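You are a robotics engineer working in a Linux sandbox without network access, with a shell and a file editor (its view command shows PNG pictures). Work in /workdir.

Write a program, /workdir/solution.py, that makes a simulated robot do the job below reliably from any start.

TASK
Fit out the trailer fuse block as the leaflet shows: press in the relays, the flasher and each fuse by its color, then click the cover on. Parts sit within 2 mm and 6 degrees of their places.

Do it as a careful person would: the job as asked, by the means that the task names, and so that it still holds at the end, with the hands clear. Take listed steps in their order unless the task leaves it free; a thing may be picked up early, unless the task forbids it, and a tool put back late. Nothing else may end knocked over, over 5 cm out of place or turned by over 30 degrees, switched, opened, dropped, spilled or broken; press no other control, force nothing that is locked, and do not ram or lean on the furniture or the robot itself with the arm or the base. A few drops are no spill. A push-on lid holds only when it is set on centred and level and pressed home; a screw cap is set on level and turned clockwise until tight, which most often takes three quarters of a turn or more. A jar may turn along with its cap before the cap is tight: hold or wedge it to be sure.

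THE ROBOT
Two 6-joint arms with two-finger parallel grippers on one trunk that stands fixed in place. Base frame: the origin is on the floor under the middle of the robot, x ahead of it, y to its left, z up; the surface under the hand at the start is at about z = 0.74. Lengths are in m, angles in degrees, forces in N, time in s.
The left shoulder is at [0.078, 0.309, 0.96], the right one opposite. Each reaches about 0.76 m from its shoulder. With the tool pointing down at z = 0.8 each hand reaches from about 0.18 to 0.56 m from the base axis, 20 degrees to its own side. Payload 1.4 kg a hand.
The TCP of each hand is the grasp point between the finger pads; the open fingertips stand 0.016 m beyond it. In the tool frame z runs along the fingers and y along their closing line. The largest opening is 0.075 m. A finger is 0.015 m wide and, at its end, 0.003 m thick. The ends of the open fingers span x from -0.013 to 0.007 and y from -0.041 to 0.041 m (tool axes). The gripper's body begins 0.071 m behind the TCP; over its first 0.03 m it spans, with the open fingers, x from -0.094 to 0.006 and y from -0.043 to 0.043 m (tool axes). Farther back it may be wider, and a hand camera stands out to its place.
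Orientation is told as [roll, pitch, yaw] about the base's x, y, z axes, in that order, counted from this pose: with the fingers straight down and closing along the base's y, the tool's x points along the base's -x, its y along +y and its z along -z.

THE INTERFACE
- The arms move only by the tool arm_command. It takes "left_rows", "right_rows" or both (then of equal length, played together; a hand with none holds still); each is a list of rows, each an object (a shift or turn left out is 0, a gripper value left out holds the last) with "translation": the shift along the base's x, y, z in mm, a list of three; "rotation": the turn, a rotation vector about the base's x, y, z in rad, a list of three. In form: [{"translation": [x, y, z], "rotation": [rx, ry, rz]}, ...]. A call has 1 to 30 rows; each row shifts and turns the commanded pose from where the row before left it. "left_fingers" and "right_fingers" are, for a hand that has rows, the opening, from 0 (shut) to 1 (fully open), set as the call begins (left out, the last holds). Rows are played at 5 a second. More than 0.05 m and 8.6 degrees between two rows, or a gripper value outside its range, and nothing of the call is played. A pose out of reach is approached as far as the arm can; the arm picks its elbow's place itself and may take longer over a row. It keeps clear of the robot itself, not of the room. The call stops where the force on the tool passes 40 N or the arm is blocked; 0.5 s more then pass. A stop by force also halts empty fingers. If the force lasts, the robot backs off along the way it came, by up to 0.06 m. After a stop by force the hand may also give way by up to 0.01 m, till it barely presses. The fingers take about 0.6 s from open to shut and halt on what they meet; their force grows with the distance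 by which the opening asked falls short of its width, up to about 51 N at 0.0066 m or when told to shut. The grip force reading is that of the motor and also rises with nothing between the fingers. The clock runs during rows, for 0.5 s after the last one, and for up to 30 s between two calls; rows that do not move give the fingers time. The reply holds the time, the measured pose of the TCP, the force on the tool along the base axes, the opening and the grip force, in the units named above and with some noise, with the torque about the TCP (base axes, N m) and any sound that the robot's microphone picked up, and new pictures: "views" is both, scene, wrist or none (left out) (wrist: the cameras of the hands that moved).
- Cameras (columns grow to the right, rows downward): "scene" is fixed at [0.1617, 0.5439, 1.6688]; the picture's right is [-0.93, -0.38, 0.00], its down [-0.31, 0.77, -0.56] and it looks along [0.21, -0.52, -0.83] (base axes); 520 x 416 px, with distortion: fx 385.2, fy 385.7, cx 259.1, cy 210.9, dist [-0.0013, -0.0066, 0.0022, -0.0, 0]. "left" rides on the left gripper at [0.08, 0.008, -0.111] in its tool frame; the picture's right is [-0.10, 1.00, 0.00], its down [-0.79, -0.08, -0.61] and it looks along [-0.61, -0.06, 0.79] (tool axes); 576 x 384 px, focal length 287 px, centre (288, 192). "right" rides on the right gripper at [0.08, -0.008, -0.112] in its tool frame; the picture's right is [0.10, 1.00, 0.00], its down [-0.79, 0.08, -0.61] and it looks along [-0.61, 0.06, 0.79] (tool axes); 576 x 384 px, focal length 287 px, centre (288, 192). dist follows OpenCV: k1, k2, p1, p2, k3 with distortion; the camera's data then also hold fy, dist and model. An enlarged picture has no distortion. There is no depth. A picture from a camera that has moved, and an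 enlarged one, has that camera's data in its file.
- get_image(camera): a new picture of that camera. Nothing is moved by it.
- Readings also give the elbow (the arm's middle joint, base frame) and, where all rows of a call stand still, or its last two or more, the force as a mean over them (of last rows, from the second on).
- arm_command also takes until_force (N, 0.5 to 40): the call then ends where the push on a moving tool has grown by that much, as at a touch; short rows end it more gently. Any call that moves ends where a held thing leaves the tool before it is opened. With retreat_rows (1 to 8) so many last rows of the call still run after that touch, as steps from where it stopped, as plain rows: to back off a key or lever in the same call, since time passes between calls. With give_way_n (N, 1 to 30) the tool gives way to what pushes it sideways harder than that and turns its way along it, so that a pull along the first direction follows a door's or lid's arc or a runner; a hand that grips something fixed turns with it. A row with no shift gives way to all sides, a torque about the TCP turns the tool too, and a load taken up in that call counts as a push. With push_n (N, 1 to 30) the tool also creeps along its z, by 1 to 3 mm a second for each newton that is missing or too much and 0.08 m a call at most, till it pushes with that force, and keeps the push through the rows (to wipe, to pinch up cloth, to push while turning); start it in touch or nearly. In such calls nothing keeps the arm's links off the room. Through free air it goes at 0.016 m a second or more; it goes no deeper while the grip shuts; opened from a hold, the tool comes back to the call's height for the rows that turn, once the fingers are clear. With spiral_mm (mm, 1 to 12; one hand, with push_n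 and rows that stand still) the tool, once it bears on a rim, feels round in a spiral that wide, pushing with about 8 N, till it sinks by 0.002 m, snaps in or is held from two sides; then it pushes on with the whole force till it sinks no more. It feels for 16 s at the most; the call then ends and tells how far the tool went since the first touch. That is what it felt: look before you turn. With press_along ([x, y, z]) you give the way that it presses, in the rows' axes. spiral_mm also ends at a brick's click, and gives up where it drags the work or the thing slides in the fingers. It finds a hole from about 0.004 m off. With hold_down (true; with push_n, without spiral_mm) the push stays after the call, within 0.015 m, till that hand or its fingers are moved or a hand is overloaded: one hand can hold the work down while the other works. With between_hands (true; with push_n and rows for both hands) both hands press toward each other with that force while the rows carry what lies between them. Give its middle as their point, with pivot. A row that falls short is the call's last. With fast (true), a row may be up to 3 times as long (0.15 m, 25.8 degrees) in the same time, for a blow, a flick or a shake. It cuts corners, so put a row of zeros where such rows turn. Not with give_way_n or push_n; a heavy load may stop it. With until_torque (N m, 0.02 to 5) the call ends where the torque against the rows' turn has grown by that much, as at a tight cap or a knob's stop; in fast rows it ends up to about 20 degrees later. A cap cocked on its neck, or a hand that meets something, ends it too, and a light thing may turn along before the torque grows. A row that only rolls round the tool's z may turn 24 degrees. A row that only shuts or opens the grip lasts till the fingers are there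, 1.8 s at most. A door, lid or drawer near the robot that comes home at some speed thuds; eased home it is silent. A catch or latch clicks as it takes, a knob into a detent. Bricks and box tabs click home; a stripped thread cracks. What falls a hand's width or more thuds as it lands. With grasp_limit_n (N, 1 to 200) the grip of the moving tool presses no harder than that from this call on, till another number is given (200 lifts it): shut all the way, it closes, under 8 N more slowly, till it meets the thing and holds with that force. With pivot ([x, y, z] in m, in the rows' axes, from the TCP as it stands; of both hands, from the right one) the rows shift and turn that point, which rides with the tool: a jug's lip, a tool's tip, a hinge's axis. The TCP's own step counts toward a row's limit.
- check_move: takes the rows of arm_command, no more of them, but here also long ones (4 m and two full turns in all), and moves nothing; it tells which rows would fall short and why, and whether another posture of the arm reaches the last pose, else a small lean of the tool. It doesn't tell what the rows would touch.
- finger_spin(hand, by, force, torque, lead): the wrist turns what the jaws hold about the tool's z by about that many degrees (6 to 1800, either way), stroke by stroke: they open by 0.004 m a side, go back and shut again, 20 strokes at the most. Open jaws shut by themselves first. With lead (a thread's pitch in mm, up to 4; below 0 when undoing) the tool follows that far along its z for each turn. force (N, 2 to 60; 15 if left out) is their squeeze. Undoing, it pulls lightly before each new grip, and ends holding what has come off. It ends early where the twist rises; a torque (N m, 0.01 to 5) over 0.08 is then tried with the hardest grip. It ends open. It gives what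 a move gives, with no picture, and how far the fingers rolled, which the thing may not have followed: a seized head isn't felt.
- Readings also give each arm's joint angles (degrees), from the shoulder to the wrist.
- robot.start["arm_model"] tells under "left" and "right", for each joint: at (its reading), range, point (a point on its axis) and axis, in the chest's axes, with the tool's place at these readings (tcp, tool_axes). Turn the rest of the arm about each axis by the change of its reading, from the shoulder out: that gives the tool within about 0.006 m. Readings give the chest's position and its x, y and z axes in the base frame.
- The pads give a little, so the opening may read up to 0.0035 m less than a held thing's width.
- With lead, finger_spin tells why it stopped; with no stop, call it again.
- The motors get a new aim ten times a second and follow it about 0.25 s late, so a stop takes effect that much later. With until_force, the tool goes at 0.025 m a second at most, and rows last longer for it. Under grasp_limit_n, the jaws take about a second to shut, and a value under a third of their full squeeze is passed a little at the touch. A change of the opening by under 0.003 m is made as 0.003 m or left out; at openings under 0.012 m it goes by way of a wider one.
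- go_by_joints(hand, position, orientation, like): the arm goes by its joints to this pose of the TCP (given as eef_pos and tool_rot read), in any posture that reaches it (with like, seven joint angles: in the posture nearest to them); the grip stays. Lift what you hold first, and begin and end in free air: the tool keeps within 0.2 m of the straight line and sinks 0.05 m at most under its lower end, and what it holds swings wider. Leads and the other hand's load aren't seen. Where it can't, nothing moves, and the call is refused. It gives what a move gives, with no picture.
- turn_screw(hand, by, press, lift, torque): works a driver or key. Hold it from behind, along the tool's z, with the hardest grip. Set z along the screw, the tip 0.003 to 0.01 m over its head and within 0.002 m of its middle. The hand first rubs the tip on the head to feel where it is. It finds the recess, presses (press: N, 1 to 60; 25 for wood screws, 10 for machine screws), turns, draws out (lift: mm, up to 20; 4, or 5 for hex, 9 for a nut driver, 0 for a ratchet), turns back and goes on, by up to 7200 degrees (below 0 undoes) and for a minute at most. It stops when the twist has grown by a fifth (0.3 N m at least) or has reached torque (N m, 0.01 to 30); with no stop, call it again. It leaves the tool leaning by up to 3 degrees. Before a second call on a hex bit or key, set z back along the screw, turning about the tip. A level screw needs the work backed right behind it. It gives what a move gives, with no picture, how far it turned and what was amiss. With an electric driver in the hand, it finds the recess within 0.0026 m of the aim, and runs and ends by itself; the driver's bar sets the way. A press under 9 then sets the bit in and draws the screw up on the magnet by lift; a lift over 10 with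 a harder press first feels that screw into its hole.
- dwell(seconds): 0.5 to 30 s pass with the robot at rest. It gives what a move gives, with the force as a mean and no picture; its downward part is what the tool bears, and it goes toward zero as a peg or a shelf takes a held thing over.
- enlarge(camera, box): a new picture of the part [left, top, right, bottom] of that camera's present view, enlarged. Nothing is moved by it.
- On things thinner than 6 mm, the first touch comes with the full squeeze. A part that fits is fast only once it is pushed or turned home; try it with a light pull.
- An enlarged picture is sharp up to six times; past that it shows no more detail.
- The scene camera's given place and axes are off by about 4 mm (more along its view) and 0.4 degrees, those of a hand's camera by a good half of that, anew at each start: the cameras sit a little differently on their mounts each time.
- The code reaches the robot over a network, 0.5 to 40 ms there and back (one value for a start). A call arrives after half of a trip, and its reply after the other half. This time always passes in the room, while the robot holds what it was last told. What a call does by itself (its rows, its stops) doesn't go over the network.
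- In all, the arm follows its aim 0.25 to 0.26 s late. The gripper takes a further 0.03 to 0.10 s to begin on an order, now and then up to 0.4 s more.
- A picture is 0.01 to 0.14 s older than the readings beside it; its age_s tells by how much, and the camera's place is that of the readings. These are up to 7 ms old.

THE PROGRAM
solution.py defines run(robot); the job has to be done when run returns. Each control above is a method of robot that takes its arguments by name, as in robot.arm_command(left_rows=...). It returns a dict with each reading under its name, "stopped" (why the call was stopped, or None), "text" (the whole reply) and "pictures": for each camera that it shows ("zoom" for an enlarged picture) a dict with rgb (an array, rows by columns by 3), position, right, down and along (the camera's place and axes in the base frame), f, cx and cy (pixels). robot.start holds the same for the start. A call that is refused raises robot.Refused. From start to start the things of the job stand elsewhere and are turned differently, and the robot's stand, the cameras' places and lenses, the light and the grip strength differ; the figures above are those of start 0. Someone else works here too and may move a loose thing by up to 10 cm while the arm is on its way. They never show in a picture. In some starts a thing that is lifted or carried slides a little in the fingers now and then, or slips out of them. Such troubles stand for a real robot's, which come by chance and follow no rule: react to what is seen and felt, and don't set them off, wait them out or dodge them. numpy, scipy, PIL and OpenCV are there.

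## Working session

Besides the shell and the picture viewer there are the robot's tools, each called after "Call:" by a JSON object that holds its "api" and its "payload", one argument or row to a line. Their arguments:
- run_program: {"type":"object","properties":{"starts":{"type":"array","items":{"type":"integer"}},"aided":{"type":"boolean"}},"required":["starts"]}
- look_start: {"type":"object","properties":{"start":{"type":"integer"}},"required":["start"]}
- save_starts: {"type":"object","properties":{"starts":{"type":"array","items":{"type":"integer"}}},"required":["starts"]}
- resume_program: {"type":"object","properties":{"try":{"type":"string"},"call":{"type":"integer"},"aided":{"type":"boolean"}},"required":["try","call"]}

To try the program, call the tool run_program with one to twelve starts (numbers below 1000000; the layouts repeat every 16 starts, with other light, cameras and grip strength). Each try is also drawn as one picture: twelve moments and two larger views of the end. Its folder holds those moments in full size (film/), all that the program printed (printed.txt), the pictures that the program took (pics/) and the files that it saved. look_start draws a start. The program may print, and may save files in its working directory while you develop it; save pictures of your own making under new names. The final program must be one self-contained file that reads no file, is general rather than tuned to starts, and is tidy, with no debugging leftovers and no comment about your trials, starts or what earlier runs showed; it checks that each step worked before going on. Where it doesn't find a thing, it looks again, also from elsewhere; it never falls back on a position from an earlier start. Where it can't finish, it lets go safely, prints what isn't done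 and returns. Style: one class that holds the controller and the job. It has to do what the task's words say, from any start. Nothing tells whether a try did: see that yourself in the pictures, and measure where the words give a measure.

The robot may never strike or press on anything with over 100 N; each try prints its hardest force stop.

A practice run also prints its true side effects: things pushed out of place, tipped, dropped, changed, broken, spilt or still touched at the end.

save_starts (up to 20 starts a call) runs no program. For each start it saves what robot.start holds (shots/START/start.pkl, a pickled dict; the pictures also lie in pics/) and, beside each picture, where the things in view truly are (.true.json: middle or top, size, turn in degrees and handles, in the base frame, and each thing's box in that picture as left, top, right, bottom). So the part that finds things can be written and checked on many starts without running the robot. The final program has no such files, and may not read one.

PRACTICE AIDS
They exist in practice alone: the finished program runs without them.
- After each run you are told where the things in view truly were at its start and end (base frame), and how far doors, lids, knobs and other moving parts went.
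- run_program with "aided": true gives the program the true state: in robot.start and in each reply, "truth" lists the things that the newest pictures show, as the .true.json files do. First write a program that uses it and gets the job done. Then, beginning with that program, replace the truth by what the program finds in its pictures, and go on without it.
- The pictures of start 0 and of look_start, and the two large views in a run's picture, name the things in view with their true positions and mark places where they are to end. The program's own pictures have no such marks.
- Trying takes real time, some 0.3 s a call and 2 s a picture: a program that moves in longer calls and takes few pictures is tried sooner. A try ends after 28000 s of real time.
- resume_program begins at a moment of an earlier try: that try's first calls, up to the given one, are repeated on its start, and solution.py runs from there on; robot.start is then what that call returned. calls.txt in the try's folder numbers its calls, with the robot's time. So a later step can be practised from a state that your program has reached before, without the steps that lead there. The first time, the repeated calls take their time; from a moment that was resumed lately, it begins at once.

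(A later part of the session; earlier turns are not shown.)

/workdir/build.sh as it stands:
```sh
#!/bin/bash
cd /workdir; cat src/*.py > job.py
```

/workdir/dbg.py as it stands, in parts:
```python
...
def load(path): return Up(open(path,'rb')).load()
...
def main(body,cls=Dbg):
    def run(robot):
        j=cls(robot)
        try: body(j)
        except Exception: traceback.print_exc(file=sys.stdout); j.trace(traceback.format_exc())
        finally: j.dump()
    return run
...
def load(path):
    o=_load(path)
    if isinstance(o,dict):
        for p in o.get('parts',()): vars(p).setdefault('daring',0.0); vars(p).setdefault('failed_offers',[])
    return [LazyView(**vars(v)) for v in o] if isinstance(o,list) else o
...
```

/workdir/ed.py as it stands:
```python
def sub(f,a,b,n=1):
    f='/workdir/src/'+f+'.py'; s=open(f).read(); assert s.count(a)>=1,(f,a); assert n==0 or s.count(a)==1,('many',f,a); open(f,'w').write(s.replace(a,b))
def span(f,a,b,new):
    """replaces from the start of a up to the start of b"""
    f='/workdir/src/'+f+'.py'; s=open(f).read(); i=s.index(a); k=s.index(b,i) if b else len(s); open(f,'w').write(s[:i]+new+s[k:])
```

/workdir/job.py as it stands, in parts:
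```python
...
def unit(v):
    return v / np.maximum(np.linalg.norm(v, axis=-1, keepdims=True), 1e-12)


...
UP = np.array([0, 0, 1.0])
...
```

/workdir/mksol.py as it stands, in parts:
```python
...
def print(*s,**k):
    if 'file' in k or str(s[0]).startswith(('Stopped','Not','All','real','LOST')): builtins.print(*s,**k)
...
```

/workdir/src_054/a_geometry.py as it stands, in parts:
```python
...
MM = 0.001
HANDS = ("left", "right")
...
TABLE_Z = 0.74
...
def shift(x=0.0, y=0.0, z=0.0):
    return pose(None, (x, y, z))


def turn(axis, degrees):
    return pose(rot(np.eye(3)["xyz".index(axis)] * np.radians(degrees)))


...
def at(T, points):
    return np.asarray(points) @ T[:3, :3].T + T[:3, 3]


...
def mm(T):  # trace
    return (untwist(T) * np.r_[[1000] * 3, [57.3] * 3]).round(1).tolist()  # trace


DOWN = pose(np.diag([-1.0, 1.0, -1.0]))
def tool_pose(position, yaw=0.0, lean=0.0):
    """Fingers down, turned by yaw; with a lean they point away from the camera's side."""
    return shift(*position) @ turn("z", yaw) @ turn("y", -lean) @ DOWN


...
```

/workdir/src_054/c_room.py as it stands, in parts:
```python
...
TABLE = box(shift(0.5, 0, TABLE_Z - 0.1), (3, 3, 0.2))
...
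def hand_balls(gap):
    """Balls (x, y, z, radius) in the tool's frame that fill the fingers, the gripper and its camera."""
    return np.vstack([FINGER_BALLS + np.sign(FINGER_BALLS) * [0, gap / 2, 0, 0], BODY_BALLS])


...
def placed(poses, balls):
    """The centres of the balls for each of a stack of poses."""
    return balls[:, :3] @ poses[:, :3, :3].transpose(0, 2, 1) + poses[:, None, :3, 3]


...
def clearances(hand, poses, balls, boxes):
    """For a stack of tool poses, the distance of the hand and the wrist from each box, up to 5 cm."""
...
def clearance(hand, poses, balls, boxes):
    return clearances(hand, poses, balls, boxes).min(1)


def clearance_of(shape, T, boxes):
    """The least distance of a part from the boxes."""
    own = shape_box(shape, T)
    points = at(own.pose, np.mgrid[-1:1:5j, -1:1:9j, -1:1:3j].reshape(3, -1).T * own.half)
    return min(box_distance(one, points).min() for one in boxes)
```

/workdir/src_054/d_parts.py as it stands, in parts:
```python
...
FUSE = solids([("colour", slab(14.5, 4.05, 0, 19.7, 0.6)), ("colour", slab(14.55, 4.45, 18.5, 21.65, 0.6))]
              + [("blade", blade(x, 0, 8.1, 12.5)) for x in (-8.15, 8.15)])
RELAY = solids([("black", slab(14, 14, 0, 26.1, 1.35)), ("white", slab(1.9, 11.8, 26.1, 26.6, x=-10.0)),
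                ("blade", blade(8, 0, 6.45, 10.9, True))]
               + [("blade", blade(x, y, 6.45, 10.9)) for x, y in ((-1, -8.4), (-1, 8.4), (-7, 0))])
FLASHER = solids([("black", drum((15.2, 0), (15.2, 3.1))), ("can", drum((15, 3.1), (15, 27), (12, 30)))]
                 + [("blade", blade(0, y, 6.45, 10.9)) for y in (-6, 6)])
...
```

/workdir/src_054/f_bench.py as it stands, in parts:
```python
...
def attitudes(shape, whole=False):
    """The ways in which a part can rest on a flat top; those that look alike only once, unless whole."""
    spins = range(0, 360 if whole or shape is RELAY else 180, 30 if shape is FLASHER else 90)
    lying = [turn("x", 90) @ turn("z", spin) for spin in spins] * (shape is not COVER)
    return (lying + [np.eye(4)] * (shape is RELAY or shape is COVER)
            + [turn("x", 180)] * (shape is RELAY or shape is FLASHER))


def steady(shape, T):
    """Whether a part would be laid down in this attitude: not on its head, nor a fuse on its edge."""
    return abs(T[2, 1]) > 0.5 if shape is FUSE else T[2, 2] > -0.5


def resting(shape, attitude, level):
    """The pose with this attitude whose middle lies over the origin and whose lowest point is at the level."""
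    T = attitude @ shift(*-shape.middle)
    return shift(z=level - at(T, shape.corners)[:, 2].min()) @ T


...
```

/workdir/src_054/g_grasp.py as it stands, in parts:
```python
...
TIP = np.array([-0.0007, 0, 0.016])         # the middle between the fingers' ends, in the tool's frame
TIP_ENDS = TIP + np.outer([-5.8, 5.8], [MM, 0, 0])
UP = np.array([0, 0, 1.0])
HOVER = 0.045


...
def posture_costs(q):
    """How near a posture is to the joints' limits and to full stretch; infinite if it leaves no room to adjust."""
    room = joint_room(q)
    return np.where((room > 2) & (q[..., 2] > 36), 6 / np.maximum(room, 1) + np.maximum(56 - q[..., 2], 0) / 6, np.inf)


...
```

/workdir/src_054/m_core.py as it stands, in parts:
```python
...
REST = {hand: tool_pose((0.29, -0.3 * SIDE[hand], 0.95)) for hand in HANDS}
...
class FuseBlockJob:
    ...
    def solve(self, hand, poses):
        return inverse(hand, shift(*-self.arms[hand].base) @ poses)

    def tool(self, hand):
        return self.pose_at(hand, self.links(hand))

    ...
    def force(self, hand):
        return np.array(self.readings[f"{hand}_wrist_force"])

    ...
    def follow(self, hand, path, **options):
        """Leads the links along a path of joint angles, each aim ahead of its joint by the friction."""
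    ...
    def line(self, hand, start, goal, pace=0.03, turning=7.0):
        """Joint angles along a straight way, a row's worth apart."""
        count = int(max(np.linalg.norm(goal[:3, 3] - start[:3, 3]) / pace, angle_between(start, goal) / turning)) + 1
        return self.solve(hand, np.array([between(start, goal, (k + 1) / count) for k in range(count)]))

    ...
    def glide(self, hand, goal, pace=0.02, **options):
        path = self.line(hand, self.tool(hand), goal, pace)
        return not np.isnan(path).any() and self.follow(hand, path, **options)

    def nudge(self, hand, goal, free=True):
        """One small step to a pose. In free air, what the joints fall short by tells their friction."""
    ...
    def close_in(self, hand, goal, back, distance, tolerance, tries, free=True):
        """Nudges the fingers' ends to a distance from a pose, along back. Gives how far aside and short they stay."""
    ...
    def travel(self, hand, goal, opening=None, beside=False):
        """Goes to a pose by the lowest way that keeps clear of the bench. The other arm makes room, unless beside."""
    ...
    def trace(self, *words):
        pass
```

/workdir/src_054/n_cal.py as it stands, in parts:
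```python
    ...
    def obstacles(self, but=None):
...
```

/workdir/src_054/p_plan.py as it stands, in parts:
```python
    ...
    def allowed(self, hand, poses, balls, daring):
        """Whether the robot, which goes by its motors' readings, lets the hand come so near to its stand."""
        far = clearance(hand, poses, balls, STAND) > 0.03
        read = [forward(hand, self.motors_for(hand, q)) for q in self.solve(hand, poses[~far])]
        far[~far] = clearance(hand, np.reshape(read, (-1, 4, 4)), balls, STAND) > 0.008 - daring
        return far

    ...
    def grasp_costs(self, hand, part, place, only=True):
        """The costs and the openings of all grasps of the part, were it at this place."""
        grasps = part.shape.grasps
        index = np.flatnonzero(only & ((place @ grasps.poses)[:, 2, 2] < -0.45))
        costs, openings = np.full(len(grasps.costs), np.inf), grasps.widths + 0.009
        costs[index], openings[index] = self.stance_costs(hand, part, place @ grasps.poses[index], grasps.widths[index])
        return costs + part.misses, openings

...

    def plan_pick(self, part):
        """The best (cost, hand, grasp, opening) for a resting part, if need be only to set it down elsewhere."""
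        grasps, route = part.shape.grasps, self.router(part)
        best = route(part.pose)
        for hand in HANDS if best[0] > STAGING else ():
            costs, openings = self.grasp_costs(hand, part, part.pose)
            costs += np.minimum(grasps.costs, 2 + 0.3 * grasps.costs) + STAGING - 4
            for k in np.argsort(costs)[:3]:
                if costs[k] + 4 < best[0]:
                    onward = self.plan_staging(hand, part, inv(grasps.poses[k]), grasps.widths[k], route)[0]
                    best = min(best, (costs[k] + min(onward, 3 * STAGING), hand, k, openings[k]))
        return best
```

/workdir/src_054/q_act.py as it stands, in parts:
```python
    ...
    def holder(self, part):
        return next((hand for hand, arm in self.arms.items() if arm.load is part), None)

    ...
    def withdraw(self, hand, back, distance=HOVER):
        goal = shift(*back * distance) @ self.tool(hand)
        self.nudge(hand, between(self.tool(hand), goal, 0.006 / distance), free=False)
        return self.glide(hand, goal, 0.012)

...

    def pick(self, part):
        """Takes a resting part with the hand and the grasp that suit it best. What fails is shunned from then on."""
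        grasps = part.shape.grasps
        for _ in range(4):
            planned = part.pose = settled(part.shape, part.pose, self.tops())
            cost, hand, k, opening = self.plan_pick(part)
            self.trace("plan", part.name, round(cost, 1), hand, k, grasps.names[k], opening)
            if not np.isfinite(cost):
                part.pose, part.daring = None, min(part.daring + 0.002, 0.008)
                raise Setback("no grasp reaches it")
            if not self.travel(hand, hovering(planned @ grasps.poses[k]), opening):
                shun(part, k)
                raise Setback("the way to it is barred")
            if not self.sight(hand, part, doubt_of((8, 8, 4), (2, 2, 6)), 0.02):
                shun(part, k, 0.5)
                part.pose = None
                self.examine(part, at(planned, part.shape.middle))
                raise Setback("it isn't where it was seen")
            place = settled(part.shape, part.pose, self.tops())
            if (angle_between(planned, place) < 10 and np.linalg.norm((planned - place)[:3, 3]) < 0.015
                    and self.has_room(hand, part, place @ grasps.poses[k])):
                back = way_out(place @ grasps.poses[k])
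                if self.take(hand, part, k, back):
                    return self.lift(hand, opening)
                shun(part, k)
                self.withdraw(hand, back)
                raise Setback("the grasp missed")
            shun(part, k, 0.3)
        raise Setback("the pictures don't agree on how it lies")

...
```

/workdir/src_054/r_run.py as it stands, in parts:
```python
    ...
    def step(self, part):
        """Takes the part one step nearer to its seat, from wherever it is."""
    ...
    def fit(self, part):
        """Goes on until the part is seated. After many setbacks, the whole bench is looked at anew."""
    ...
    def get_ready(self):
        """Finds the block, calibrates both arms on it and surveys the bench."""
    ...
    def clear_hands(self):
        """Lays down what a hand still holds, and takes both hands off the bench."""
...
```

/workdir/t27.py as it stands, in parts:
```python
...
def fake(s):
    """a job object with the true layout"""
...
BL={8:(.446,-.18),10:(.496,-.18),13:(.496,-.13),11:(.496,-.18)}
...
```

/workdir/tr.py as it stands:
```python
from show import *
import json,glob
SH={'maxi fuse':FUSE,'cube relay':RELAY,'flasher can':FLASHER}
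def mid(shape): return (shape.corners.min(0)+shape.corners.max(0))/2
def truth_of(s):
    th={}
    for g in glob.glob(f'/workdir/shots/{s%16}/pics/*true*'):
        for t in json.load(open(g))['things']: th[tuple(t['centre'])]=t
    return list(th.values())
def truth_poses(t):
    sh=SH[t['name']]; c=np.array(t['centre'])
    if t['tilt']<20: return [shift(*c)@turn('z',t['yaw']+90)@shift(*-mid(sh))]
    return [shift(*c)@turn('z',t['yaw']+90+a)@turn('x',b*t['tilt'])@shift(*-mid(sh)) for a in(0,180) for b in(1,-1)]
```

```bash
cd /workdir && export OMP_NUM_THREADS=1; cat moved.py | head -30; cat > t71.py <<'E'
"""feasibility of grasps near the stand"""
from t27 import *
import t27
print({k:tuple(np.round(v,3)) for k,v in sorted(BL.items())})
j=fake(14)
for p in j.parts: p.pose=None
for shape,p in ((FUSE,j.parts[3]),(RELAY,j.parts[0]),(FLASHER,j.parts[2])):
  rest=[resting(shape,a,TABLE_Z) for a in attitudes(shape) if steady(shape,a)][0]
  p.daring=.008
  for x in (.16,.17,.18,.19,.2,.21):
    row=[]
    for y in (-.3,-.2,-.09,0,.09,.2,.3):
        s=''
        for yaw in range(0,360,30):
            T=turn('z',yaw)@rest; T=shift(x-at(T,shape.middle)[0],y-at(T,shape.middle)[1])@T
            s+='.' if min(j.grasp_costs(h,p,T)[0].min() for h in HANDS)<np.inf else 'X'
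        row.append(s)
    print(p.name[-5:],x,*row,flush=True)
E
timeout 550 python3 t71.py
```

```text
from dbg import *
import glob
for d in sorted(glob.glob(f'runs/{sys.argv[1]}*')):
    V=load(d+'/views.pkl'); last={}
    for v in V:
        for t in v.truth or []:
            if t['name'] in sys.argv[2].split(','):
                k=t['name']; c=(*t['centre'],t['yaw'])
                if k in last and np.abs(np.subtract(c,last[k][1])[:3]).max()>.0015: print(d[-2:],k,last[k],'->',v.call,c)
                last[k]=(v.call,c)
{0: (np.float64(0.546), np.float64(-0.23)), 1: (np.float64(0.496), np.float64(-0.13)), 2: (np.float64(0.546), np.float64(-0.08)), 3: (np.float64(0.446), np.float64(-0.28)), 4: (np.float64(0.446), np.float64(-0.08)), 5: (np.float64(0.496), np.float64(-0.18)), 6: (np.float64(0.446), np.float64(-0.18)), 7: (np.float64(0.496), np.float64(-0.13)), 8: (np.float64(0.446), np.float64(-0.18)), 9: (np.float64(0.596), np.float64(-0.28)), 10: (np.float64(0.496), np.float64(-0.18)), 11: (np.float64(0.496), np.float64(-0.18)), 12: (np.float64(0.396), np.float64(-0.13)), 13: (np.float64(0.496), np.float64(-0.13)), 14: (np.float64(0.396), np.float64(-0.23)), 15: (np.float64(0.596), np.float64(-0.23))}
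 fuse 0.16 XXXXXXXXXXXX XXXXXXXXXXXX XXXXXXXXXXXX XXXXXXXXXXXX XXXXXXXXXXXX XXXXXXXXXXXX XXXXXXXXXXXX
 fuse 0.17 XXXXXXXXXXXX XXXXXXXXXXXX XXXXXXXXXXXX XXXXXXXXXXXX XXXXXXXXXXXX XXXXXXXXXXXX XXXXXXXXXXXX
 fuse 0.18 .XXXXX.XX..X .XXXXX.XX..X .XXXXX.X.X.X .XXXXX.X.X.X .XXXXX.X.X.X .XXXXX.X..XX .XXXXX.X..XX
 fuse 0.19 ............ ............ ............ ............ ............ ............ ............
 fuse 0.2 ............ ............ ............ ............ ............ ............ ............
 fuse 0.21 ............ ............ ............ ............ ............ ............ ............
relay 0.16 XXXXXXXXXXXX XXXXXXXXXXXX XXXXXXXXXXXX XXXXXXXXXXXX XXXXXXXXXXXX XXXXXXXXXXXX XXXXXXXXXXXX
relay 0.17 XXXXXXXXX.XX XXXXXXXXX.XX XXXXXXXXXXXX XXXXXXXXXXXX XXXXXXXXXXXX XXXXXXXXX.XX XXXXXXXXX.XX
relay 0.18 XXX.XXXX...X XXX.XXXX...X XXX.XXXX.X.X XXX.XXXX.X.X XXX.XXXX.X.X XXX.XXXX...X XXX.XXXX...X
relay 0.19 ............ ............ X.....X..... X.....X..... X.....X..... ............ ............
relay 0.2 ............ ............ X.....X..... X.....X..... X.....X..... ............ ............
relay 0.21 ............ ............ ............ ............ ............ ............ ............
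asher 0.16 XXXXXXXXXXXX XXXXXXXXXXXX XXXXXXXXXXXX XXXXXXXXXXXX XXXXXXXXXXXX XXXXXXXXXXXX XXXXXXXXXXXX
asher 0.17 XXXXXXXXX.XX XXXXXXXX..XX XXXXXXXX...X XXXXXXXX...X XXXXXXXX...X XXXXXXXXX..X XXXXXXXXX.XX
asher 0.18 XX...XX..... XX...XX..... XXX.XXX..... XXX.XXX..... XXX.XXX..... XX...XX..... XX...XX.....
asher 0.19 ............ ............ ............ ............ ............ ............ ............
asher 0.2 ............ ............ ............ ............ ............ ............ ............
asher 0.21 ............ ............ ............ ............ ............ ............ ............
```

```bash
cd /workdir && export OMP_NUM_THREADS=1; ls runs/*/views.pkl | wc -l; cat > t72.py <<'E'
"""things that were moved with the same turn"""
from dbg import *
import glob
from t27 import BL
seen=set(); out=[]
for f in sorted(glob.glob('runs/0[2-5]*/views.pkl')):
    s=int(f.split('start')[1].split('/')[0])
    try: V=load(f)
    except Exception as e: continue
    known=[]
    for v in V:
        for t in getattr(v,'truth',None) or []:
            if 'leaf' in t['name']: continue
            c=np.array(t['centre'])
            if any(k['name']==t['name'] and np.linalg.norm(c-k['centre'])<.02 for k in known): continue
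            for k in known:
                d=np.linalg.norm(c-k['centre'])
                if k['name']==t['name'] and abs(k['yaw']-t['yaw'])<1.1 and abs(c[2]-k['centre'][2])<.0011 and .02<d<.115 and c[2]<.778 and abs(abs(t['yaw'])-90)>.5 and (s,t['name']) not in seen:
                    seen.add((s,t['name'])); out.append((c[0]-BL[s%16][0],s,t['name'][:6],np.round(k['centre'][:2],3),c[:2].round(3),round(d,3)))
            known.append(t)
    del V
out.sort(key=lambda o:o[0])
print(len(out))
for o in out[:14]: print('%.3f'%o[0],*o[1:])
print(np.round([o[0] for o in out[14:]],2)); print(np.sort([o[-1] for o in out]))
E
timeout 570 python3 t72.py
```

```text
138
8
-0.211 116 maxi f [0.26  0.118] [0.235 0.196] 0.082
-0.209 135 maxi f [ 0.295 -0.032] [ 0.287 -0.121] 0.089
-0.179 156 maxi f [ 0.213 -0.059] [ 0.217 -0.114] 0.055
-0.142 113 maxi f [ 0.311 -0.094] [ 0.354 -0.147] 0.068
-0.095 176 fuse c [ 0.516 -0.555] [ 0.451 -0.591] 0.074
-0.071 125 maxi f [0.487 0.287] [0.425 0.284] 0.062
-0.070 114 maxi f [0.469 0.188] [0.476 0.129] 0.059
-0.027 121 maxi f [0.536 0.107] [0.569 0.168] 0.069
[]
[0.055 0.059 0.062 0.068 0.069 0.074 0.082 0.089]
```

```bash
cd /workdir && export OMP_NUM_THREADS=1; cat > t73.py <<'E'
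"""feasibility near the stand with an oblique way out"""
from t27 import *
import t27,job
K=float(sys.argv[1])
def way_out(poses):
    closing = poses[..., :3, 1]
    up=UP+np.clip((0.215-poses[...,0:1,3])/.03,0,1)*np.array([K,0,0])
    return unit(up - closing * (closing*up).sum(-1,keepdims=True))
job.way_out=way_out
j=fake(14)
for p in j.parts: p.pose=None
for shape,p in ((FUSE,j.parts[3]),(RELAY,j.parts[0]),(FLASHER,j.parts[2])):
  rest=[resting(shape,a,TABLE_Z) for a in attitudes(shape) if steady(shape,a)][0]
  p.daring=float(sys.argv[2])
  for x in (.15,.16,.17,.18,.19):
    row=[]
    for y in (-.3,-.2,-.09,0,.2):
        s=''
        for yaw in range(0,360,30):
            T=turn('z',yaw)@rest; T=shift(x-at(T,shape.middle)[0],y-at(T,shape.middle)[1])@T
            s+='.' if min(j.grasp_costs(h,p,T)[0].min() for h in HANDS)<np.inf else 'X'
        row.append(s)
    print(p.name[-5:],x,*row,flush=True)
E
timeout 550 python3 t73.py 0.8 0.008; grep -n "STAND_EDGE =" job.py; grep -h "meet the robot" runs/0[3-5]*/trace.txt | cut -c1-200 | head -5;  grep -l "meet the robot" runs/0*/trace.txt | wc -l
```

```text
 fuse 0.15 XXXXXXXXXXXX XXXXXXXXXXXX XXXXXXXXXXXX XXXXXXXXXXXX XXXXXXXXXXXX
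 fuse 0.16 XXXXXXXXX.XX XXXXXXXXX.XX XXXXXXXXXXXX XXXXXXXXXXXX XXXXXXXXX.XX
 fuse 0.17 .XXXXX...... .XXXXX...... XXXXXXXXXXXX XXXXXXXXXXXX .XXXXX..X..X
 fuse 0.18 ...X........ ...X........ ...X.X...X.. ...X.....X.. ...X........
 fuse 0.19 ............ ............ ............ ............ ............
relay 0.15 XXXXXXXXXXXX XXXXXXXXXXXX XXXXXXXXXXXX XXXXXXXXXXXX XXXXXXXXXXXX
relay 0.16 XXXXXXXXX.XX XXXXXXXXX.XX XXXXXXXXXXXX XXXXXXXXXXXX XXXXXXXXX.XX
relay 0.17 .XX.XX.X...X .XX.XX.X...X XXX.XXXX.XXX XXX.XXXXXXXX .XX.XX.XX..X
relay 0.18 ............ ............ XX...XXX.X.X XX...XXX.X.X .....X.....X
relay 0.19 ............ ............ X.....X..... X.....X..... ............
asher 0.15 XXXXXXXXXXXX XXXXXXXXXXXX XXXXXXXXXXXX XXXXXXXXXXXX XXXXXXXXXXXX
asher 0.16 XXXXXXXXX.XX XXXXXXXXX.XX XXXXXXXXX.XX XXXXXXXXXXXX XXXXXXXXX.XX
asher 0.17 XXX.XXXX...X XXX.XXXX...X XXX.XXXX...X XXX.XXXX...X XXX.XXXX...X
asher 0.18 XX...XX..... XX...XX..... XX...XX..... XX...XX..... XX...XX.....
asher 0.19 ............ ............ ............ ............ ............
666:STAND_EDGE = np.array([0.167, 0, 0.865])
#343 t959.1 stopped left None ["left hand out of reach, approached as far as the arm can: row 1 (row 1: the arm would meet the robot's body; short by 0.005 m and 2.0 degrees)"]
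#599 t1307.3 stopped left None ["left hand out of reach, approached as far as the arm can: row 9 (row 9: the arm would meet the robot's body; short by 0.002 m and 3.0 degrees)"]
#724 t889.0 stopped left None ["left hand out of reach, approached as far as the arm can: row 14 (row 14: the arm would meet the robot's body; short by 0.012 m and 4.0 degrees)"]
#583 t727.8 stopped left None ["left hand out of reach, approached as far as the arm can: row 1 (row 1: the arm would meet the robot's body; short by 0.004 m and 1.0 degrees)"]
#753 t928.9 stopped left None ["left hand out of reach, approached as far as the arm can: row 19 (row 19: the arm would meet the robot's body; short by 0.004 m and 2.0 degrees)"]
4
```

```bash
cd /workdir && export OMP_NUM_THREADS=1; python3 - <<'E'
from ed import *
sub('p_plan','''    def plan_pick(self, part):''','''    def plan_drag(self, part):
        """How shut fingers on top of the part can slide it to where more grasps reach it: (hand, pose, move)."""
        shape, boxes, balls = part.shape, self.obstacles(but=part), hand_balls(0)
        top = np.r_[at(part.pose, shape.middle)[:2], at(part.pose, shape.hull)[:, 2].max()]
        poses = np.array([tool_pose((0, 0, 0), yaw, lean) @ turn("x", roll) for yaw, lean, roll in itertools.product(
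            range(0, 360, 20), range(-30, 31, 15), range(-50, 51, 10))])
        poses[:, :3, 3] = top - [min(ends, key=lambda end: end[2]) for ends in placed(poses, TIP_ENDS)]
        least, options = min(clearance_of(shape, part.pose, boxes) - MM, 0.003), []
        for length, angle in itertools.product((0.03, 0.05, 0.08), range(0, 360, 30)):
            move = at(turn("z", angle), [length, 0, 0])
            way = [shift(*move * t) for t in np.linspace(0, 1, 5)]
            if ((top + move)[0] > min(top[0], self.block[0, 3] - 0.2)
                    and all(clearance_of(shape, step @ part.pose, boxes) > least for step in way)):
                count = sum(np.isfinite(self.grasp_costs(hand, part, way[-1] @ part.pose)[0]).sum() for hand in HANDS)
                options += [(np.log(count) - 15 * length, way)] if count else []
        for _, way in sorted(options, key=lambda option: -option[0]):
            stacks = [step @ poses @ shift(z=-back) for step in way[::2] for back in (0, HOVER)]
            plans = []
            for hand in HANDS:
                costs = np.max([posture_costs(self.solve(hand, stack)) for stack in stacks], axis=0)
                index = np.flatnonzero(np.isfinite(costs))
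                room = np.min([clearance(hand, stack[index], balls, boxes + [TABLE]) for stack in stacks], axis=0)
                index, room = index[room > MM], room[room > MM]
                ok = np.all([self.allowed(hand, stack[index], balls, part.daring) for stack in stacks], axis=0)
                plans += [(costs[k] + 0.02 / free + 2 * poses[k, 2, 2], hand, k) for k, free in zip(index[ok], room[ok])]
            if plans:
                _, hand, k = min(plans)
                self.room = min(plans)[0]  # trace
                return hand, poses[k], way[-1]
        return None

    def plan_pick(self, part):''')
E
./build.sh; cat > t74.py <<'E'
"""drag plans near the stand"""
from t27 import *
import time
j=fake(int(sys.argv[1]))
for p in j.parts[:3]: p.pose=j.block@p.seat; p.seated=True
keep=[p.pose for p in j.parts]
for p in (j.parts[5],j.parts[0],j.parts[2]):
  shape=p.shape; was=p.pose
  rest=[resting(shape,a,TABLE_Z) for a in attitudes(shape) if steady(shape,a)][0]
  p.daring=.004
  for x in (.14,.155,.17,.18):
    row=[]
    for y in (-.3,-.2,-.087,0.03):
        T=turn('z',97)@rest; T=shift(x-at(T,shape.middle)[0],y-at(T,shape.middle)[1])@T; p.pose=T
        t0=time.time(); r=j.plan_drag(p)
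        row.append('-' if r is None else '%s %s tilt%.0f c%.1f %.0fs'%(r[0][0],(r[2][:2,3]*1000).round(),np.degrees(np.arccos(-r[1][2,2])),j.room,time.time()-t0))
    print(p.name[-5:],x,' | '.join(row),flush=True)
  p.pose=was
E
timeout 570 python3 t74.py 14
```

```text
 fuse 0.14 - | - | - | -
 fuse 0.155 r [43. 25.] tilt52 c14.8 3s | r [43. 25.] tilt52 c6.3 3s | r [ 43. -25.] tilt52 c1.7 3s | l [43. 25.] tilt52 c1.7 1s
 fuse 0.17 r [69. 40.] tilt33 c1.1 1s | r [80.  0.] tilt30 c1.1 1s | r [ 26. -15.] tilt30 c1.0 1s | l [30.  0.] tilt30 c1.1 2s
 fuse 0.18 r [69. 40.] tilt25 c0.8 1s | r [50.  0.] tilt25 c0.8 2s | r [15. 26.] tilt33 c0.9 1s | l [15. 26.] tilt33 c0.9 1s
relay 0.14 - | - | - | -
relay 0.155 - | - | - | -
relay 0.17 r [69. 40.] tilt52 c2.0 1s | r [ 69. -40.] tilt52 c1.9 1s | l [ 43. -25.] tilt52 c1.5 1s | r [43. 25.] tilt52 c1.5 1s
relay 0.18 r [50.  0.] tilt33 c0.2 1s | r [ 69. -40.] tilt33 c0.2 1s | r [ 26. -15.] tilt42 c0.1 1s | l [30.  0.] tilt42 c0.1 1s
asher 0.14 - | - | - | -
asher 0.155 - | - | - | -
asher 0.17 r [30.  0.] tilt52 c1.9 1s | r [ 26. -15.] tilt52 c1.7 1s | r [ 26. -15.] tilt52 c1.9 2s | r [43. 25.] tilt52 c2.0 1s
asher 0.18 r [30.  0.] tilt33 c0.2 1s | r [ 43. -25.] tilt33 c0.2 1s | r [ 26. -15.] tilt33 c0.2 1s | l [30.  0.] tilt33 c0.1 1s
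```

```bash
cd /workdir && export OMP_NUM_THREADS=1; python3 - <<'E'
from ed import *
span('p_plan','    def plan_drag(self, part):','    def plan_pick(self, part):','''    def slides(self, part):
        """The free ways, as shifts, along which a part can slide to where grasps reach it; the best first."""
        boxes, ahead = self.obstacles(but=part), at(part.pose, part.shape.middle)[0]
        least, options = min(clearance_of(part.shape, part.pose, boxes) - MM, 0.003), []
        for length, angle in itertools.product((0.035, 0.055, 0.08), range(0, 360, 30)):
            way = [shift(*at(turn("z", angle), [length * t, 0, 0])) for t in np.linspace(0, 1, 5)]
            if (way[-1][0, 3] > min(-MM, self.block[0, 3] - 0.2 - ahead)
                    and all(clearance_of(part.shape, step @ part.pose, boxes) > least for step in way)):
                count = sum(np.isfinite(self.grasp_costs(hand, part, way[-1] @ part.pose)[0]).sum() for hand in HANDS)
                options += [(15 * length - np.log(count), way)] if count else []
        return [way for _, way in sorted(options, key=lambda option: option[0])]

    def plan_drag(self, part):
        """How shut fingers on top of a part can slide it out of a tight place: (hand, pose, shift), or None."""
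        boxes, balls = [TABLE] + self.obstacles(but=part), hand_balls(0)
        top = np.r_[at(part.pose, part.shape.middle)[:2], at(part.pose, part.shape.hull)[:, 2].max()]
        poses = np.array([tool_pose((0, 0, 0), yaw, lean) @ turn("x", roll) for yaw, lean, roll in itertools.product(
            range(0, 360, 20), range(-30, 31, 15), range(-50, 51, 10))])
        poses[:, :3, 3] = top - [min(ends, key=lambda end: end[2]) for ends in placed(poses, TIP_ENDS)]
        poses = poses[(placed(poses, balls)[..., 2] - balls[:, 3]).min(1) > top[2] - 2 * MM]
        over = shift(z=SKIM) @ poses
        for way in self.slides(part):
            stacks, plans = [step @ one for step in way[::2] for one in (poses, over, over @ shift(z=-HOVER))], []
            for hand in HANDS:
                costs = np.max([posture_costs(self.solve(hand, stack)) for stack in stacks], axis=0)
                index = np.flatnonzero(np.isfinite(costs))
                room = np.min([clearances(hand, stack[index], balls, boxes) for stack in stacks], axis=0)
                costs[index] += 0.02 / np.maximum(room[:, 1:].min(1), MM) + 2 * poses[index, 2, 2]
                index = index[room.min(1) > MM - part.daring]
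                for stack in stacks:
                    index = index[self.allowed(hand, stack[index], balls, part.daring)]
                plans += [(costs[k], hand, k) for k in index]
            if plans:
                _, hand, k = min(plans)
                self.room = min(plans)[0]  # trace
                return hand, poses[k], way[-1]
        return None

''')
sub('g_grasp','HOVER = 0.045\n','HOVER, SKIM = 0.045, 0.006\n')
sub('q_act','''    def pick(self, part):''','''    def drag(self, part):
        """Slides a part that lies on the bench out of a tight place, with the shut fingers pressing on its top."""
        plan = at(part.pose, part.shape.hull)[:, 2].min() < TABLE_Z + 0.004 and self.plan_drag(part)
        if not plan:
            return
        hand, T, move = plan
        over, pressed, back = shift(z=SKIM) @ T, shift(z=-SKIM) @ T, -T[:3, 2]
        self.trace("drag", hand, mm(T @ DOWN), move[:3, 3].round(3))
        if not self.travel(hand, over @ shift(z=-HOVER), 0):
            return
        if self.glide(hand, over @ shift(z=-0.015), 0.012) and self.close_in(hand, over, back, 0, 0.002, 4)[0] < 0.005:
            for goal in (T, pressed):
                self.nudge(hand, goal, free=False)
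                self.trace("  press", (at(self.tool(hand), TIP) - at(T, TIP)).round(4), self.force(hand))
            self.follow(hand, self.line(hand, pressed, move @ pressed, 0.005))
            self.trace("  slid", (at(self.tool(hand), TIP) - at(T, TIP)).round(4), self.force(hand))
            part.last_seen = move @ part.pose
            self.nudge(hand, move @ over, free=False)
        self.withdraw(hand, unit(back + UP))
        self.travel(hand, REST[hand])

    def pick(self, part):''')
sub('q_act','''            if not np.isfinite(cost):
                part.pose, part.daring''','''            if not np.isfinite(cost):
                if part.daring:
                    self.drag(part)
                part.pose, part.daring''')
E
./build.sh; timeout 570 python3 t74.py 14; cat mksol.py; cat drop2.py | head -50
```

```text
 fuse 0.14 - | - | - | -
 fuse 0.155 - | - | - | -
 fuse 0.17 r [69. 40.] tilt42 c0.9 1s | r [80.  0.] tilt42 c0.5 2s | r [ 48. -28.] tilt33 c1.7 1s | l [30. 17.] tilt42 c0.4 2s
 fuse 0.18 r [69. 40.] tilt30 c-0.2 1s | r [55.  0.] tilt33 c-0.2 1s | r [ 40. -69.] tilt33 c-0.3 1s | r [35.  0.] tilt33 c0.8 2s
relay 0.14 - | - | - | -
relay 0.155 - | - | - | -
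relay 0.17 - | r [ 30. -18.] tilt52 c3.0 2s | r [48. 27.] tilt52 c3.1 2s | r [35.  0.] tilt52 c2.7 2s
relay 0.18 r [55.  0.] tilt33 c0.4 2s | r [ 48. -28.] tilt33 c0.4 2s | r [ 30. -18.] tilt33 c0.3 2s | l [35.  0.] tilt33 c0.3 2s
asher 0.14 - | - | - | -
asher 0.155 - | - | - | -
asher 0.17 - | - | - | -
asher 0.18 r [35.  0.] tilt33 c0.5 1s | r [ 30. -18.] tilt33 c0.5 1s | r [30. 17.] tilt33 c0.5 2s | l [35.  0.] tilt33 c0.5 2s
"""self-contained tracing build -> solution.py"""
import subprocess,re
subprocess.run('./build.sh',shell=True)
d=open('dbg.py').read(); d=d[d.index('np.set_printoptions'):d.index('def quickcal')].replace("def load(path): return Up(open(path,'rb')).load()\n",'')
d=re.sub(r"    def restore.*\n.*\n",'',d)
import sys
f=open(sys.argv[1] if sys.argv[1:] else 'sol_full.py').read(); f=f[f.index('class '):]
open('solution.py','w').write(open('job.py').read()+'\nimport sys,time,pickle,traceback,builtins\n'+d+'''
def print(*s,**k):
    if 'file' in k or str(s[0]).startswith(('Stopped','Not','All','real','LOST')): builtins.print(*s,**k)
'''+f)
import sys; sys.path.insert(0,'/workdir')
from drop import *
RUN='048_start162'; N=7; SEED=3
class Drop2(Drop):
    def step(s,p):
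        if s.victim is None and s.left>0 and not s.holder(p): s.left-=1; s.victim=p; s.fuse_=s.rng.uniform(20,45)
        if s.truth: s.trace('TRUE',[(t['centre'],t['yaw'],t['tilt']) for t in s.truth if 'cover' in t['name']])
        return super().step(p)
def body(j):
    j.restore(f'/workdir/runs/{RUN}/state_orange.pkl'); j.note(j.robot.start)
    for a in j.arms.values(): a.aim=None
    for p in j.parts: p.last_seen=None
    j.rng=np.random.default_rng(SEED); j.left=N; j.victim=None
    try: Dbg.fit(j,j.parts[-1])
    except LookupError as e: print('LOST',e)
    j.clear_hands(); print(j.parts[-1].seated,j.left)
run=main(body,Drop2)
```

```bash
cd /workdir && cat sol_full.py; sed -n 1,200p dbg.py | head -90
```

```text
import sys; sys.path.insert(0,'/workdir')
from dbg import *
class Full(Dbg):
    def learn_bench(s,**k):
        s.checkpoint('cal'); super().learn_bench(**k); s.checkpoint('bench')
    def fit(s,p):
        if not p.seated: super().fit(p); s.checkpoint(p.name.split()[0]); 
run=main(lambda j:j.run(),Full)
import sys,time,pickle,traceback,os
sys.path.insert(0,'/workdir')
from job import *
np.set_printoptions(precision=4,suppress=True,linewidth=220)
SHAPES={'FUSE':FUSE,'RELAY':RELAY,'FLASHER':FLASHER,'COVER':COVER,'FILLING':FILLING}
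class Pk(pickle.Pickler):
    def persistent_id(s,o):
        if isinstance(o,SimpleNamespace): return next((k for k,v in SHAPES.items() if v is o),None)
class Up(pickle.Unpickler):
    def persistent_load(s,k): return SHAPES[k]
def dump(o,path):
    with open(path,'wb') as f: Pk(f).dump(o)
def load(path): return Up(open(path,'rb')).load()
class Dbg(FuseBlockJob):
    """development wrapper: trace file, kept views"""
    def __init__(s,robot):
        s.tf=open('trace.txt','w'); s.views=[]; s.t0=time.time(); s.ncall=0
        outer=s
        class Count:
            def __getattr__(self,k):
                v=getattr(robot,k)
                if k in('start','Refused'): return v
                def f(**kw):
                    r=v(**kw); outer.ncall+=1
                    if 'truth' in r: outer.truth=r['truth']
                    return r
                return f
        s.truth=robot.start.get('truth')
        super().__init__(Count())
    def trace(s,*w):
        print('#%d t%.1f'%(s.ncall,s.readings.get('clock',0)),*w,file=s.tf,flush=True)
    def look(s,*a,**k):
        v=super().look(*a,**k); v.call=s.ncall; v.truth=s.truth; f=sys._getframe(1); v.who=f.f_code.co_name if f.f_code.co_name!='look_for' else f.f_back.f_code.co_name; v.shape=getattr(f.f_locals.get('part'),'shape',None); s.views.append(v); s.shrink(s.views[-3:-2],s.views[-32:-31]); return v
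    def shrink(s,old,older):
        for v in old: [vars(v).pop(k,None) for k in('tones','edge_maps')]
        for v in older:
            if hasattr(v,'rgb'): [vars(v).pop(k,None) for k in('tones','edge_maps')]; v.jpg=cv2.imencode('.jpg',v.rgb,[1,97,cv2.IMWRITE_JPEG_SAMPLING_FACTOR,cv2.IMWRITE_JPEG_SAMPLING_FACTOR_444])[1]; del v.rgb
    def state(s):
        return {k:v for k,v in s.__dict__.items() if k not in('robot','tf','views','readings','t0','truth','ncall','charts')}
    def checkpoint(s,name):
        dump(s.state(),f'state_{name}.pkl'); s.trace('CHECKPOINT',name)
    def restore(s,path):
        s.__dict__.update(load(path))
    def dump(s):
        s.shrink([],s.views)
        dump(s.views,'views.pkl'); dump(s.state(),'state_end.pkl')
        print('real %.0f s'%(time.time()-s.t0))
    def go(s,hand,T,**kw): return s.follow(hand,s.swing(hand,s.tool(hand),T),**kw)
def main(body,cls=Dbg):
    def run(robot):
        j=cls(robot)
        try: body(j)
        except Exception: traceback.print_exc(file=sys.stdout); j.trace(traceback.format_exc())
        finally: j.dump()
    return run
def quickcal(j):
    j.go('left',REST['left']); j.find_the_block()
    for h in('right','left'):
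        j.trace('learn',h,j.learn_arm(h),[s.fit.support for s in j.sightings])

def scr(j,v):
    v.screens=[(j.tool(h)@shift(y=s*j.gap(h)/2),FINGERS[s]) for h in HANDS for s in(-1,1)]; return v
def mmdeg(T): return (untwist(T)*np.r_[[1000]*3,[57.3]*3]).round(2)
def st(j,h,tag):
    a=j.arms[h]; r=j.readings
    W=np.r_[j.force(h),r[h+'_ft_torque']]
    j.trace(tag,'lag',(a.aim-a.motors).round(2) if a.aim is not None else None,'tau',(jacobian(h,a.motors).T@W).round(2),'F',W[:3],'gap',j.gap(h),[l for l in r['text'].split('\n') if not l.startswith(('left_','right_','chest','clock')) and 'joints allow' not in l])
import job,builtins
job.print=lambda s: builtins.print(s) if s.startswith(('Stopped','Not','All')) else None

_load=load
class LazyView(SimpleNamespace):
    def __getattr__(s,k):
        if k=='rgb': s.rgb=cv2.imdecode(s.jpg,1); return s.rgb
        raise AttributeError(k)
def load(path):
    o=_load(path)
    if isinstance(o,dict):
        for p in o.get('parts',()): vars(p).setdefault('daring',0.0); vars(p).setdefault('failed_offers',[])
    return [LazyView(**vars(v)) for v in o] if isinstance(o,list) else o
def offline(run,state,call=None):
    """a job without robot, in the state of a checkpoint; arms as in the last views up to call"""
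    j=FuseBlockJob(SimpleNamespace(start=pickle.load(open('/workdir/shots/0/start.pkl','rb')))); j.__dict__.update(load(f'runs/{run}/state_{state}.pkl'))
    V=load(f'runs/{run}/views.pkl'); j.trace=print
    for v in V:
        if call and v.call<=call: j.arms[v.hand].motors=v.motors
    return j,V
```

```bash
cd /workdir && cat > dragtest.py <<'E'
import sys; sys.path.insert(0,'/workdir')
from dbg import *
class DragT(Dbg):
    forced=None
    def slides(s,p): return s.forced or super().slides(p)
    def near(s,pt):
        c=sorted([t for t in s.truth or [] if 'leaf' not in t['name']],key=lambda t:np.linalg.norm(np.subtract(t['centre'],pt)[:2]))
        return c and (c[0]['centre'],c[0]['yaw'],c[0]['tilt'])
    def drag(s,p):
        a=at(p.pose,p.shape.middle); s.trace('DRAG from',p.name,a.round(3)); super().drag(p); s.trace('DRAG meant',at(p.last_seen,p.shape.middle).round(3))
    def search(s,p):
        super().search(p); a=at(p.pose,p.shape.middle); s.trace('DRAG found',p.name,a.round(3),'true',s.near(a))
def body(j):
    j.get_ready()
    lying=[p for p in j.parts[:-1] if p.pose is not None and at(p.pose,p.shape.hull)[:,2].min()<TABLE_Z+.004]
    if j.block[0,3]<.42:
        todo=[p for p in lying if p.shape is FUSE and at(p.pose,p.shape.middle)[0]<.23][:4]
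        for p,x in zip(todo,(.17,.174,.168,.172)):
            a=at(p.pose,p.shape.middle); p.daring=.006
            j.forced=[[shift(x=(x-a[0])*t) for t in np.linspace(0,1,5)]]; j.drag(p); j.forced=None; p.daring=0; p.pose=None
            try:
                for _ in range(14):
                    try: j.step(p)
                    except Setback as e: j.trace('SETBACK',p.name,e)
                    if j.holder(p): break
                j.trace('DRAG held',j.holder(p))
                if j.holder(p): j.fit(p)
            except LookupError as e: print('LOST',e)
    else:
        for p in lying[:6]:
            j.drag(p); p.pose=None
            try: j.search(p)
            except LookupError as e: print('LOST',e)
    j.clear_hands()
run=main(body,DragT)
E
python3 mksol.py dragtest.py
```

```text
(no output)
```

Call:
{"api": "run_program", "payload": {
  "starts": [190,204,197,203],
  "aided": true
}}

```text
start 190: the program ran to its end; ended at 644 s after 374 calls; force stops 0; side effects: none; picture: runs/057_start190/film.png
truly, at the start (base frame, m): maxi fuse middle [0.265, -0.009, 0.763], turned -90.0 degrees; maxi fuse middle [0.206, 0.176, 0.744], turned -109.0 degrees; maxi fuse middle [0.226, -0.164, 0.744], turned 97.0 degrees; maxi fuse middle [0.424, 0.169, 0.744], turned 18.0 degrees; maxi fuse middle [0.331, 0.065, 0.744], turned -126.0 degrees; maxi fuse middle [0.265, -0.047, 0.763], turned -90.0 degrees; cube relay middle [0.362, 0.212, 0.754], turned -179.0 degrees; cube relay middle [0.493, 0.043, 0.754], turned -48.0 degrees; flasher can middle [0.275, -0.318, 0.755], turned 141.0 degrees; fuse cover middle [0.31, -0.485, 0.776], turned 77.0 degrees; fuse leaflet middle [0.647, 0.0, 0.873], turned -92.0 degrees;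 motor leaflet middle [0.616, -0.45, 0.873], turned 90.0 degrees
truly, at the end (base frame, m): maxi fuse middle [0.265, -0.009, 0.763], turned -90.0 degrees; maxi fuse middle [0.181, 0.181, 0.744], turned -109.0 degrees; maxi fuse middle [0.424, 0.169, 0.744], turned 18.0 degrees; maxi fuse middle [0.331, 0.065, 0.744], turned -126.0 degrees; maxi fuse middle [0.265, -0.047, 0.763], turned -90.0 degrees; cube relay middle [0.362, 0.212, 0.754], turned -179.0 degrees; cube relay middle [0.493, 0.043, 0.754], turned -48.0 degrees; flasher can middle [0.275, -0.318, 0.755], turned 141.0 degrees; fuse cover middle [0.31, -0.485, 0.776], turned 77.0 degrees; motor leaflet middle [0.616, -0.45, 0.873], turned 90.0 degrees
real 675 s

start 204: the program ran to its end; ended at 1134 s after 735 calls; force stops 0; side effects: none; picture: runs/057_start204/film.png
truly, at the start (base frame, m): maxi fuse middle [0.265, 0.091, 0.763], turned -90.0 degrees; maxi fuse middle [0.199, 0.248, 0.744], turned 85.0 degrees; maxi fuse middle [0.213, -0.059, 0.744], turned -142.0 degrees; maxi fuse middle [0.191, 0.175, 0.744], turned 125.0 degrees; maxi fuse middle [0.268, 0.32, 0.744], turned 34.0 degrees; maxi fuse middle [0.196, 0.059, 0.744], turned -35.0 degrees; cube relay middle [0.326, 0.291, 0.754], turned -120.0 degrees; cube relay middle [0.345, 0.187, 0.758], turned 138.0 degrees; flasher can middle [0.309, -0.008, 0.755], turned 86.0 degrees; fuse cover middle [0.437, -0.429, 0.776], turned -96.0 degrees; fuse leaflet middle [0.659, 0.11, 0.873], turned -93.0 degrees
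truly, at the end (base frame, m): maxi fuse middle [0.265, 0.091, 0.763], turned -90.0 degrees; maxi fuse middle [0.173, 0.249, 0.744], turned 85.0 degrees; maxi fuse middle [0.162, -0.058, 0.744], turned -141.0 degrees; maxi fuse middle [0.166, 0.175, 0.744], turned 126.0 degrees; maxi fuse middle [0.268, 0.32, 0.744], turned 34.0 degrees; maxi fuse middle [0.377, -0.215, 0.781], turned 90.0 degrees; cube relay middle [0.326, 0.291, 0.754], turned -120.0 degrees; cube relay middle [0.345, 0.187, 0.758], turned 138.0 degrees; flasher can middle [0.309, -0.008, 0.755], turned 86.0 degrees; fuse cover middle [0.437, -0.429, 0.776], turned -96.0 degrees; motor leaflet middle [0.616, -0.35, 0.873], turned 90.0 degrees; fuse leaflet middle [0.659, 0.11, 0.873], turned -93.0 degrees
real 1240 s

start 197: the program ran to its end; ended at 355 s after 226 calls; force stops 0; side effects: none; picture: runs/057_start197/film.png
truly, at the start (base frame, m): maxi fuse middle [0.289, 0.106, 0.744], turned 0.0 degrees; maxi fuse middle [0.365, 0.227, 0.744], turned -142.0 degrees; maxi fuse middle [0.384, -0.112, 0.744], turned 73.0 degrees; maxi fuse middle [0.428, 0.125, 0.744], turned -14.0 degrees; maxi fuse middle [0.305, 0.205, 0.744], turned -102.0 degrees; maxi fuse middle [0.383, 0.005, 0.763], turned -85.0 degrees; cube relay middle [0.469, 0.228, 0.754], turned -165.0 degrees; cube relay middle [0.584, 0.11, 0.754], turned -156.0 degrees; flasher can middle [0.533, 0.024, 0.755], turned -105.0 degrees; fuse cover middle [0.422, -0.45, 0.776], turned -18.0 degrees
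truly, at the end (base frame, m): maxi fuse middle [0.29, 0.087, 0.744], turned 0.0 degrees; maxi fuse middle [0.355, -0.11, 0.744], turned 73.0 degrees; maxi fuse middle [0.428, 0.125, 0.744], turned -14.0 degrees; maxi fuse middle [0.305, 0.205, 0.744], turned -102.0 degrees; maxi fuse middle [0.383, 0.005, 0.763], turned -85.0 degrees; cube relay middle [0.448, 0.24, 0.754], turned -164.0 degrees; cube relay middle [0.561, 0.122, 0.754], turned -156.0 degrees; flasher can middle [0.535, 0.035, 0.755], turned 86.0 degrees; fuse cover middle [0.422, -0.45, 0.776], turned -18.0 degrees
real 322 s

start 203: the program ran to its end; ended at 344 s after 218 calls; force stops 0; side effects: none; picture: runs/057_start203/film.png
truly, at the start (base frame, m): maxi fuse middle [0.395, -0.09, 0.744], turned -147.0 degrees; maxi fuse middle [0.3, 0.21, 0.744], turned 70.0 degrees; maxi fuse middle [0.286, -0.143, 0.744], turned 128.0 degrees; maxi fuse middle [0.29, 0.039, 0.744], turned -27.0 degrees; maxi fuse middle [0.298, 0.125, 0.744], turned 163.0 degrees; maxi fuse middle [0.29, -0.048, 0.744], turned -108.0 degrees; cube relay middle [0.409, 0.053, 0.754], turned 6.0 degrees; cube relay middle [0.485, 0.085, 0.765], turned -90.0 degrees; flasher can middle [0.558, 0.185, 0.755], turned -148.0 degrees; fuse cover middle [0.459, -0.48, 0.776], turned 129.0 degrees
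truly, at the end (base frame, m): maxi fuse middle [0.374, -0.104, 0.744], turned -147.0 degrees; maxi fuse middle [0.32, 0.225, 0.744], turned 70.0 degrees; maxi fuse middle [0.304, -0.129, 0.744], turned 129.0 degrees; maxi fuse middle [0.29, 0.039, 0.744], turned -27.0 degrees; maxi fuse middle [0.298, 0.125, 0.744], turned 163.0 degrees; maxi fuse middle [0.31, -0.015, 0.744], turned -112.0 degrees; cube relay middle [0.427, 0.025, 0.754], turned 6.0 degrees; cube relay middle [0.485, 0.085, 0.765], turned -90.0 degrees; flasher can middle [0.553, 0.175, 0.755], turned -148.0 degrees; fuse cover middle [0.459, -0.48, 0.776], turned 129.0 degrees
real 304 s
```

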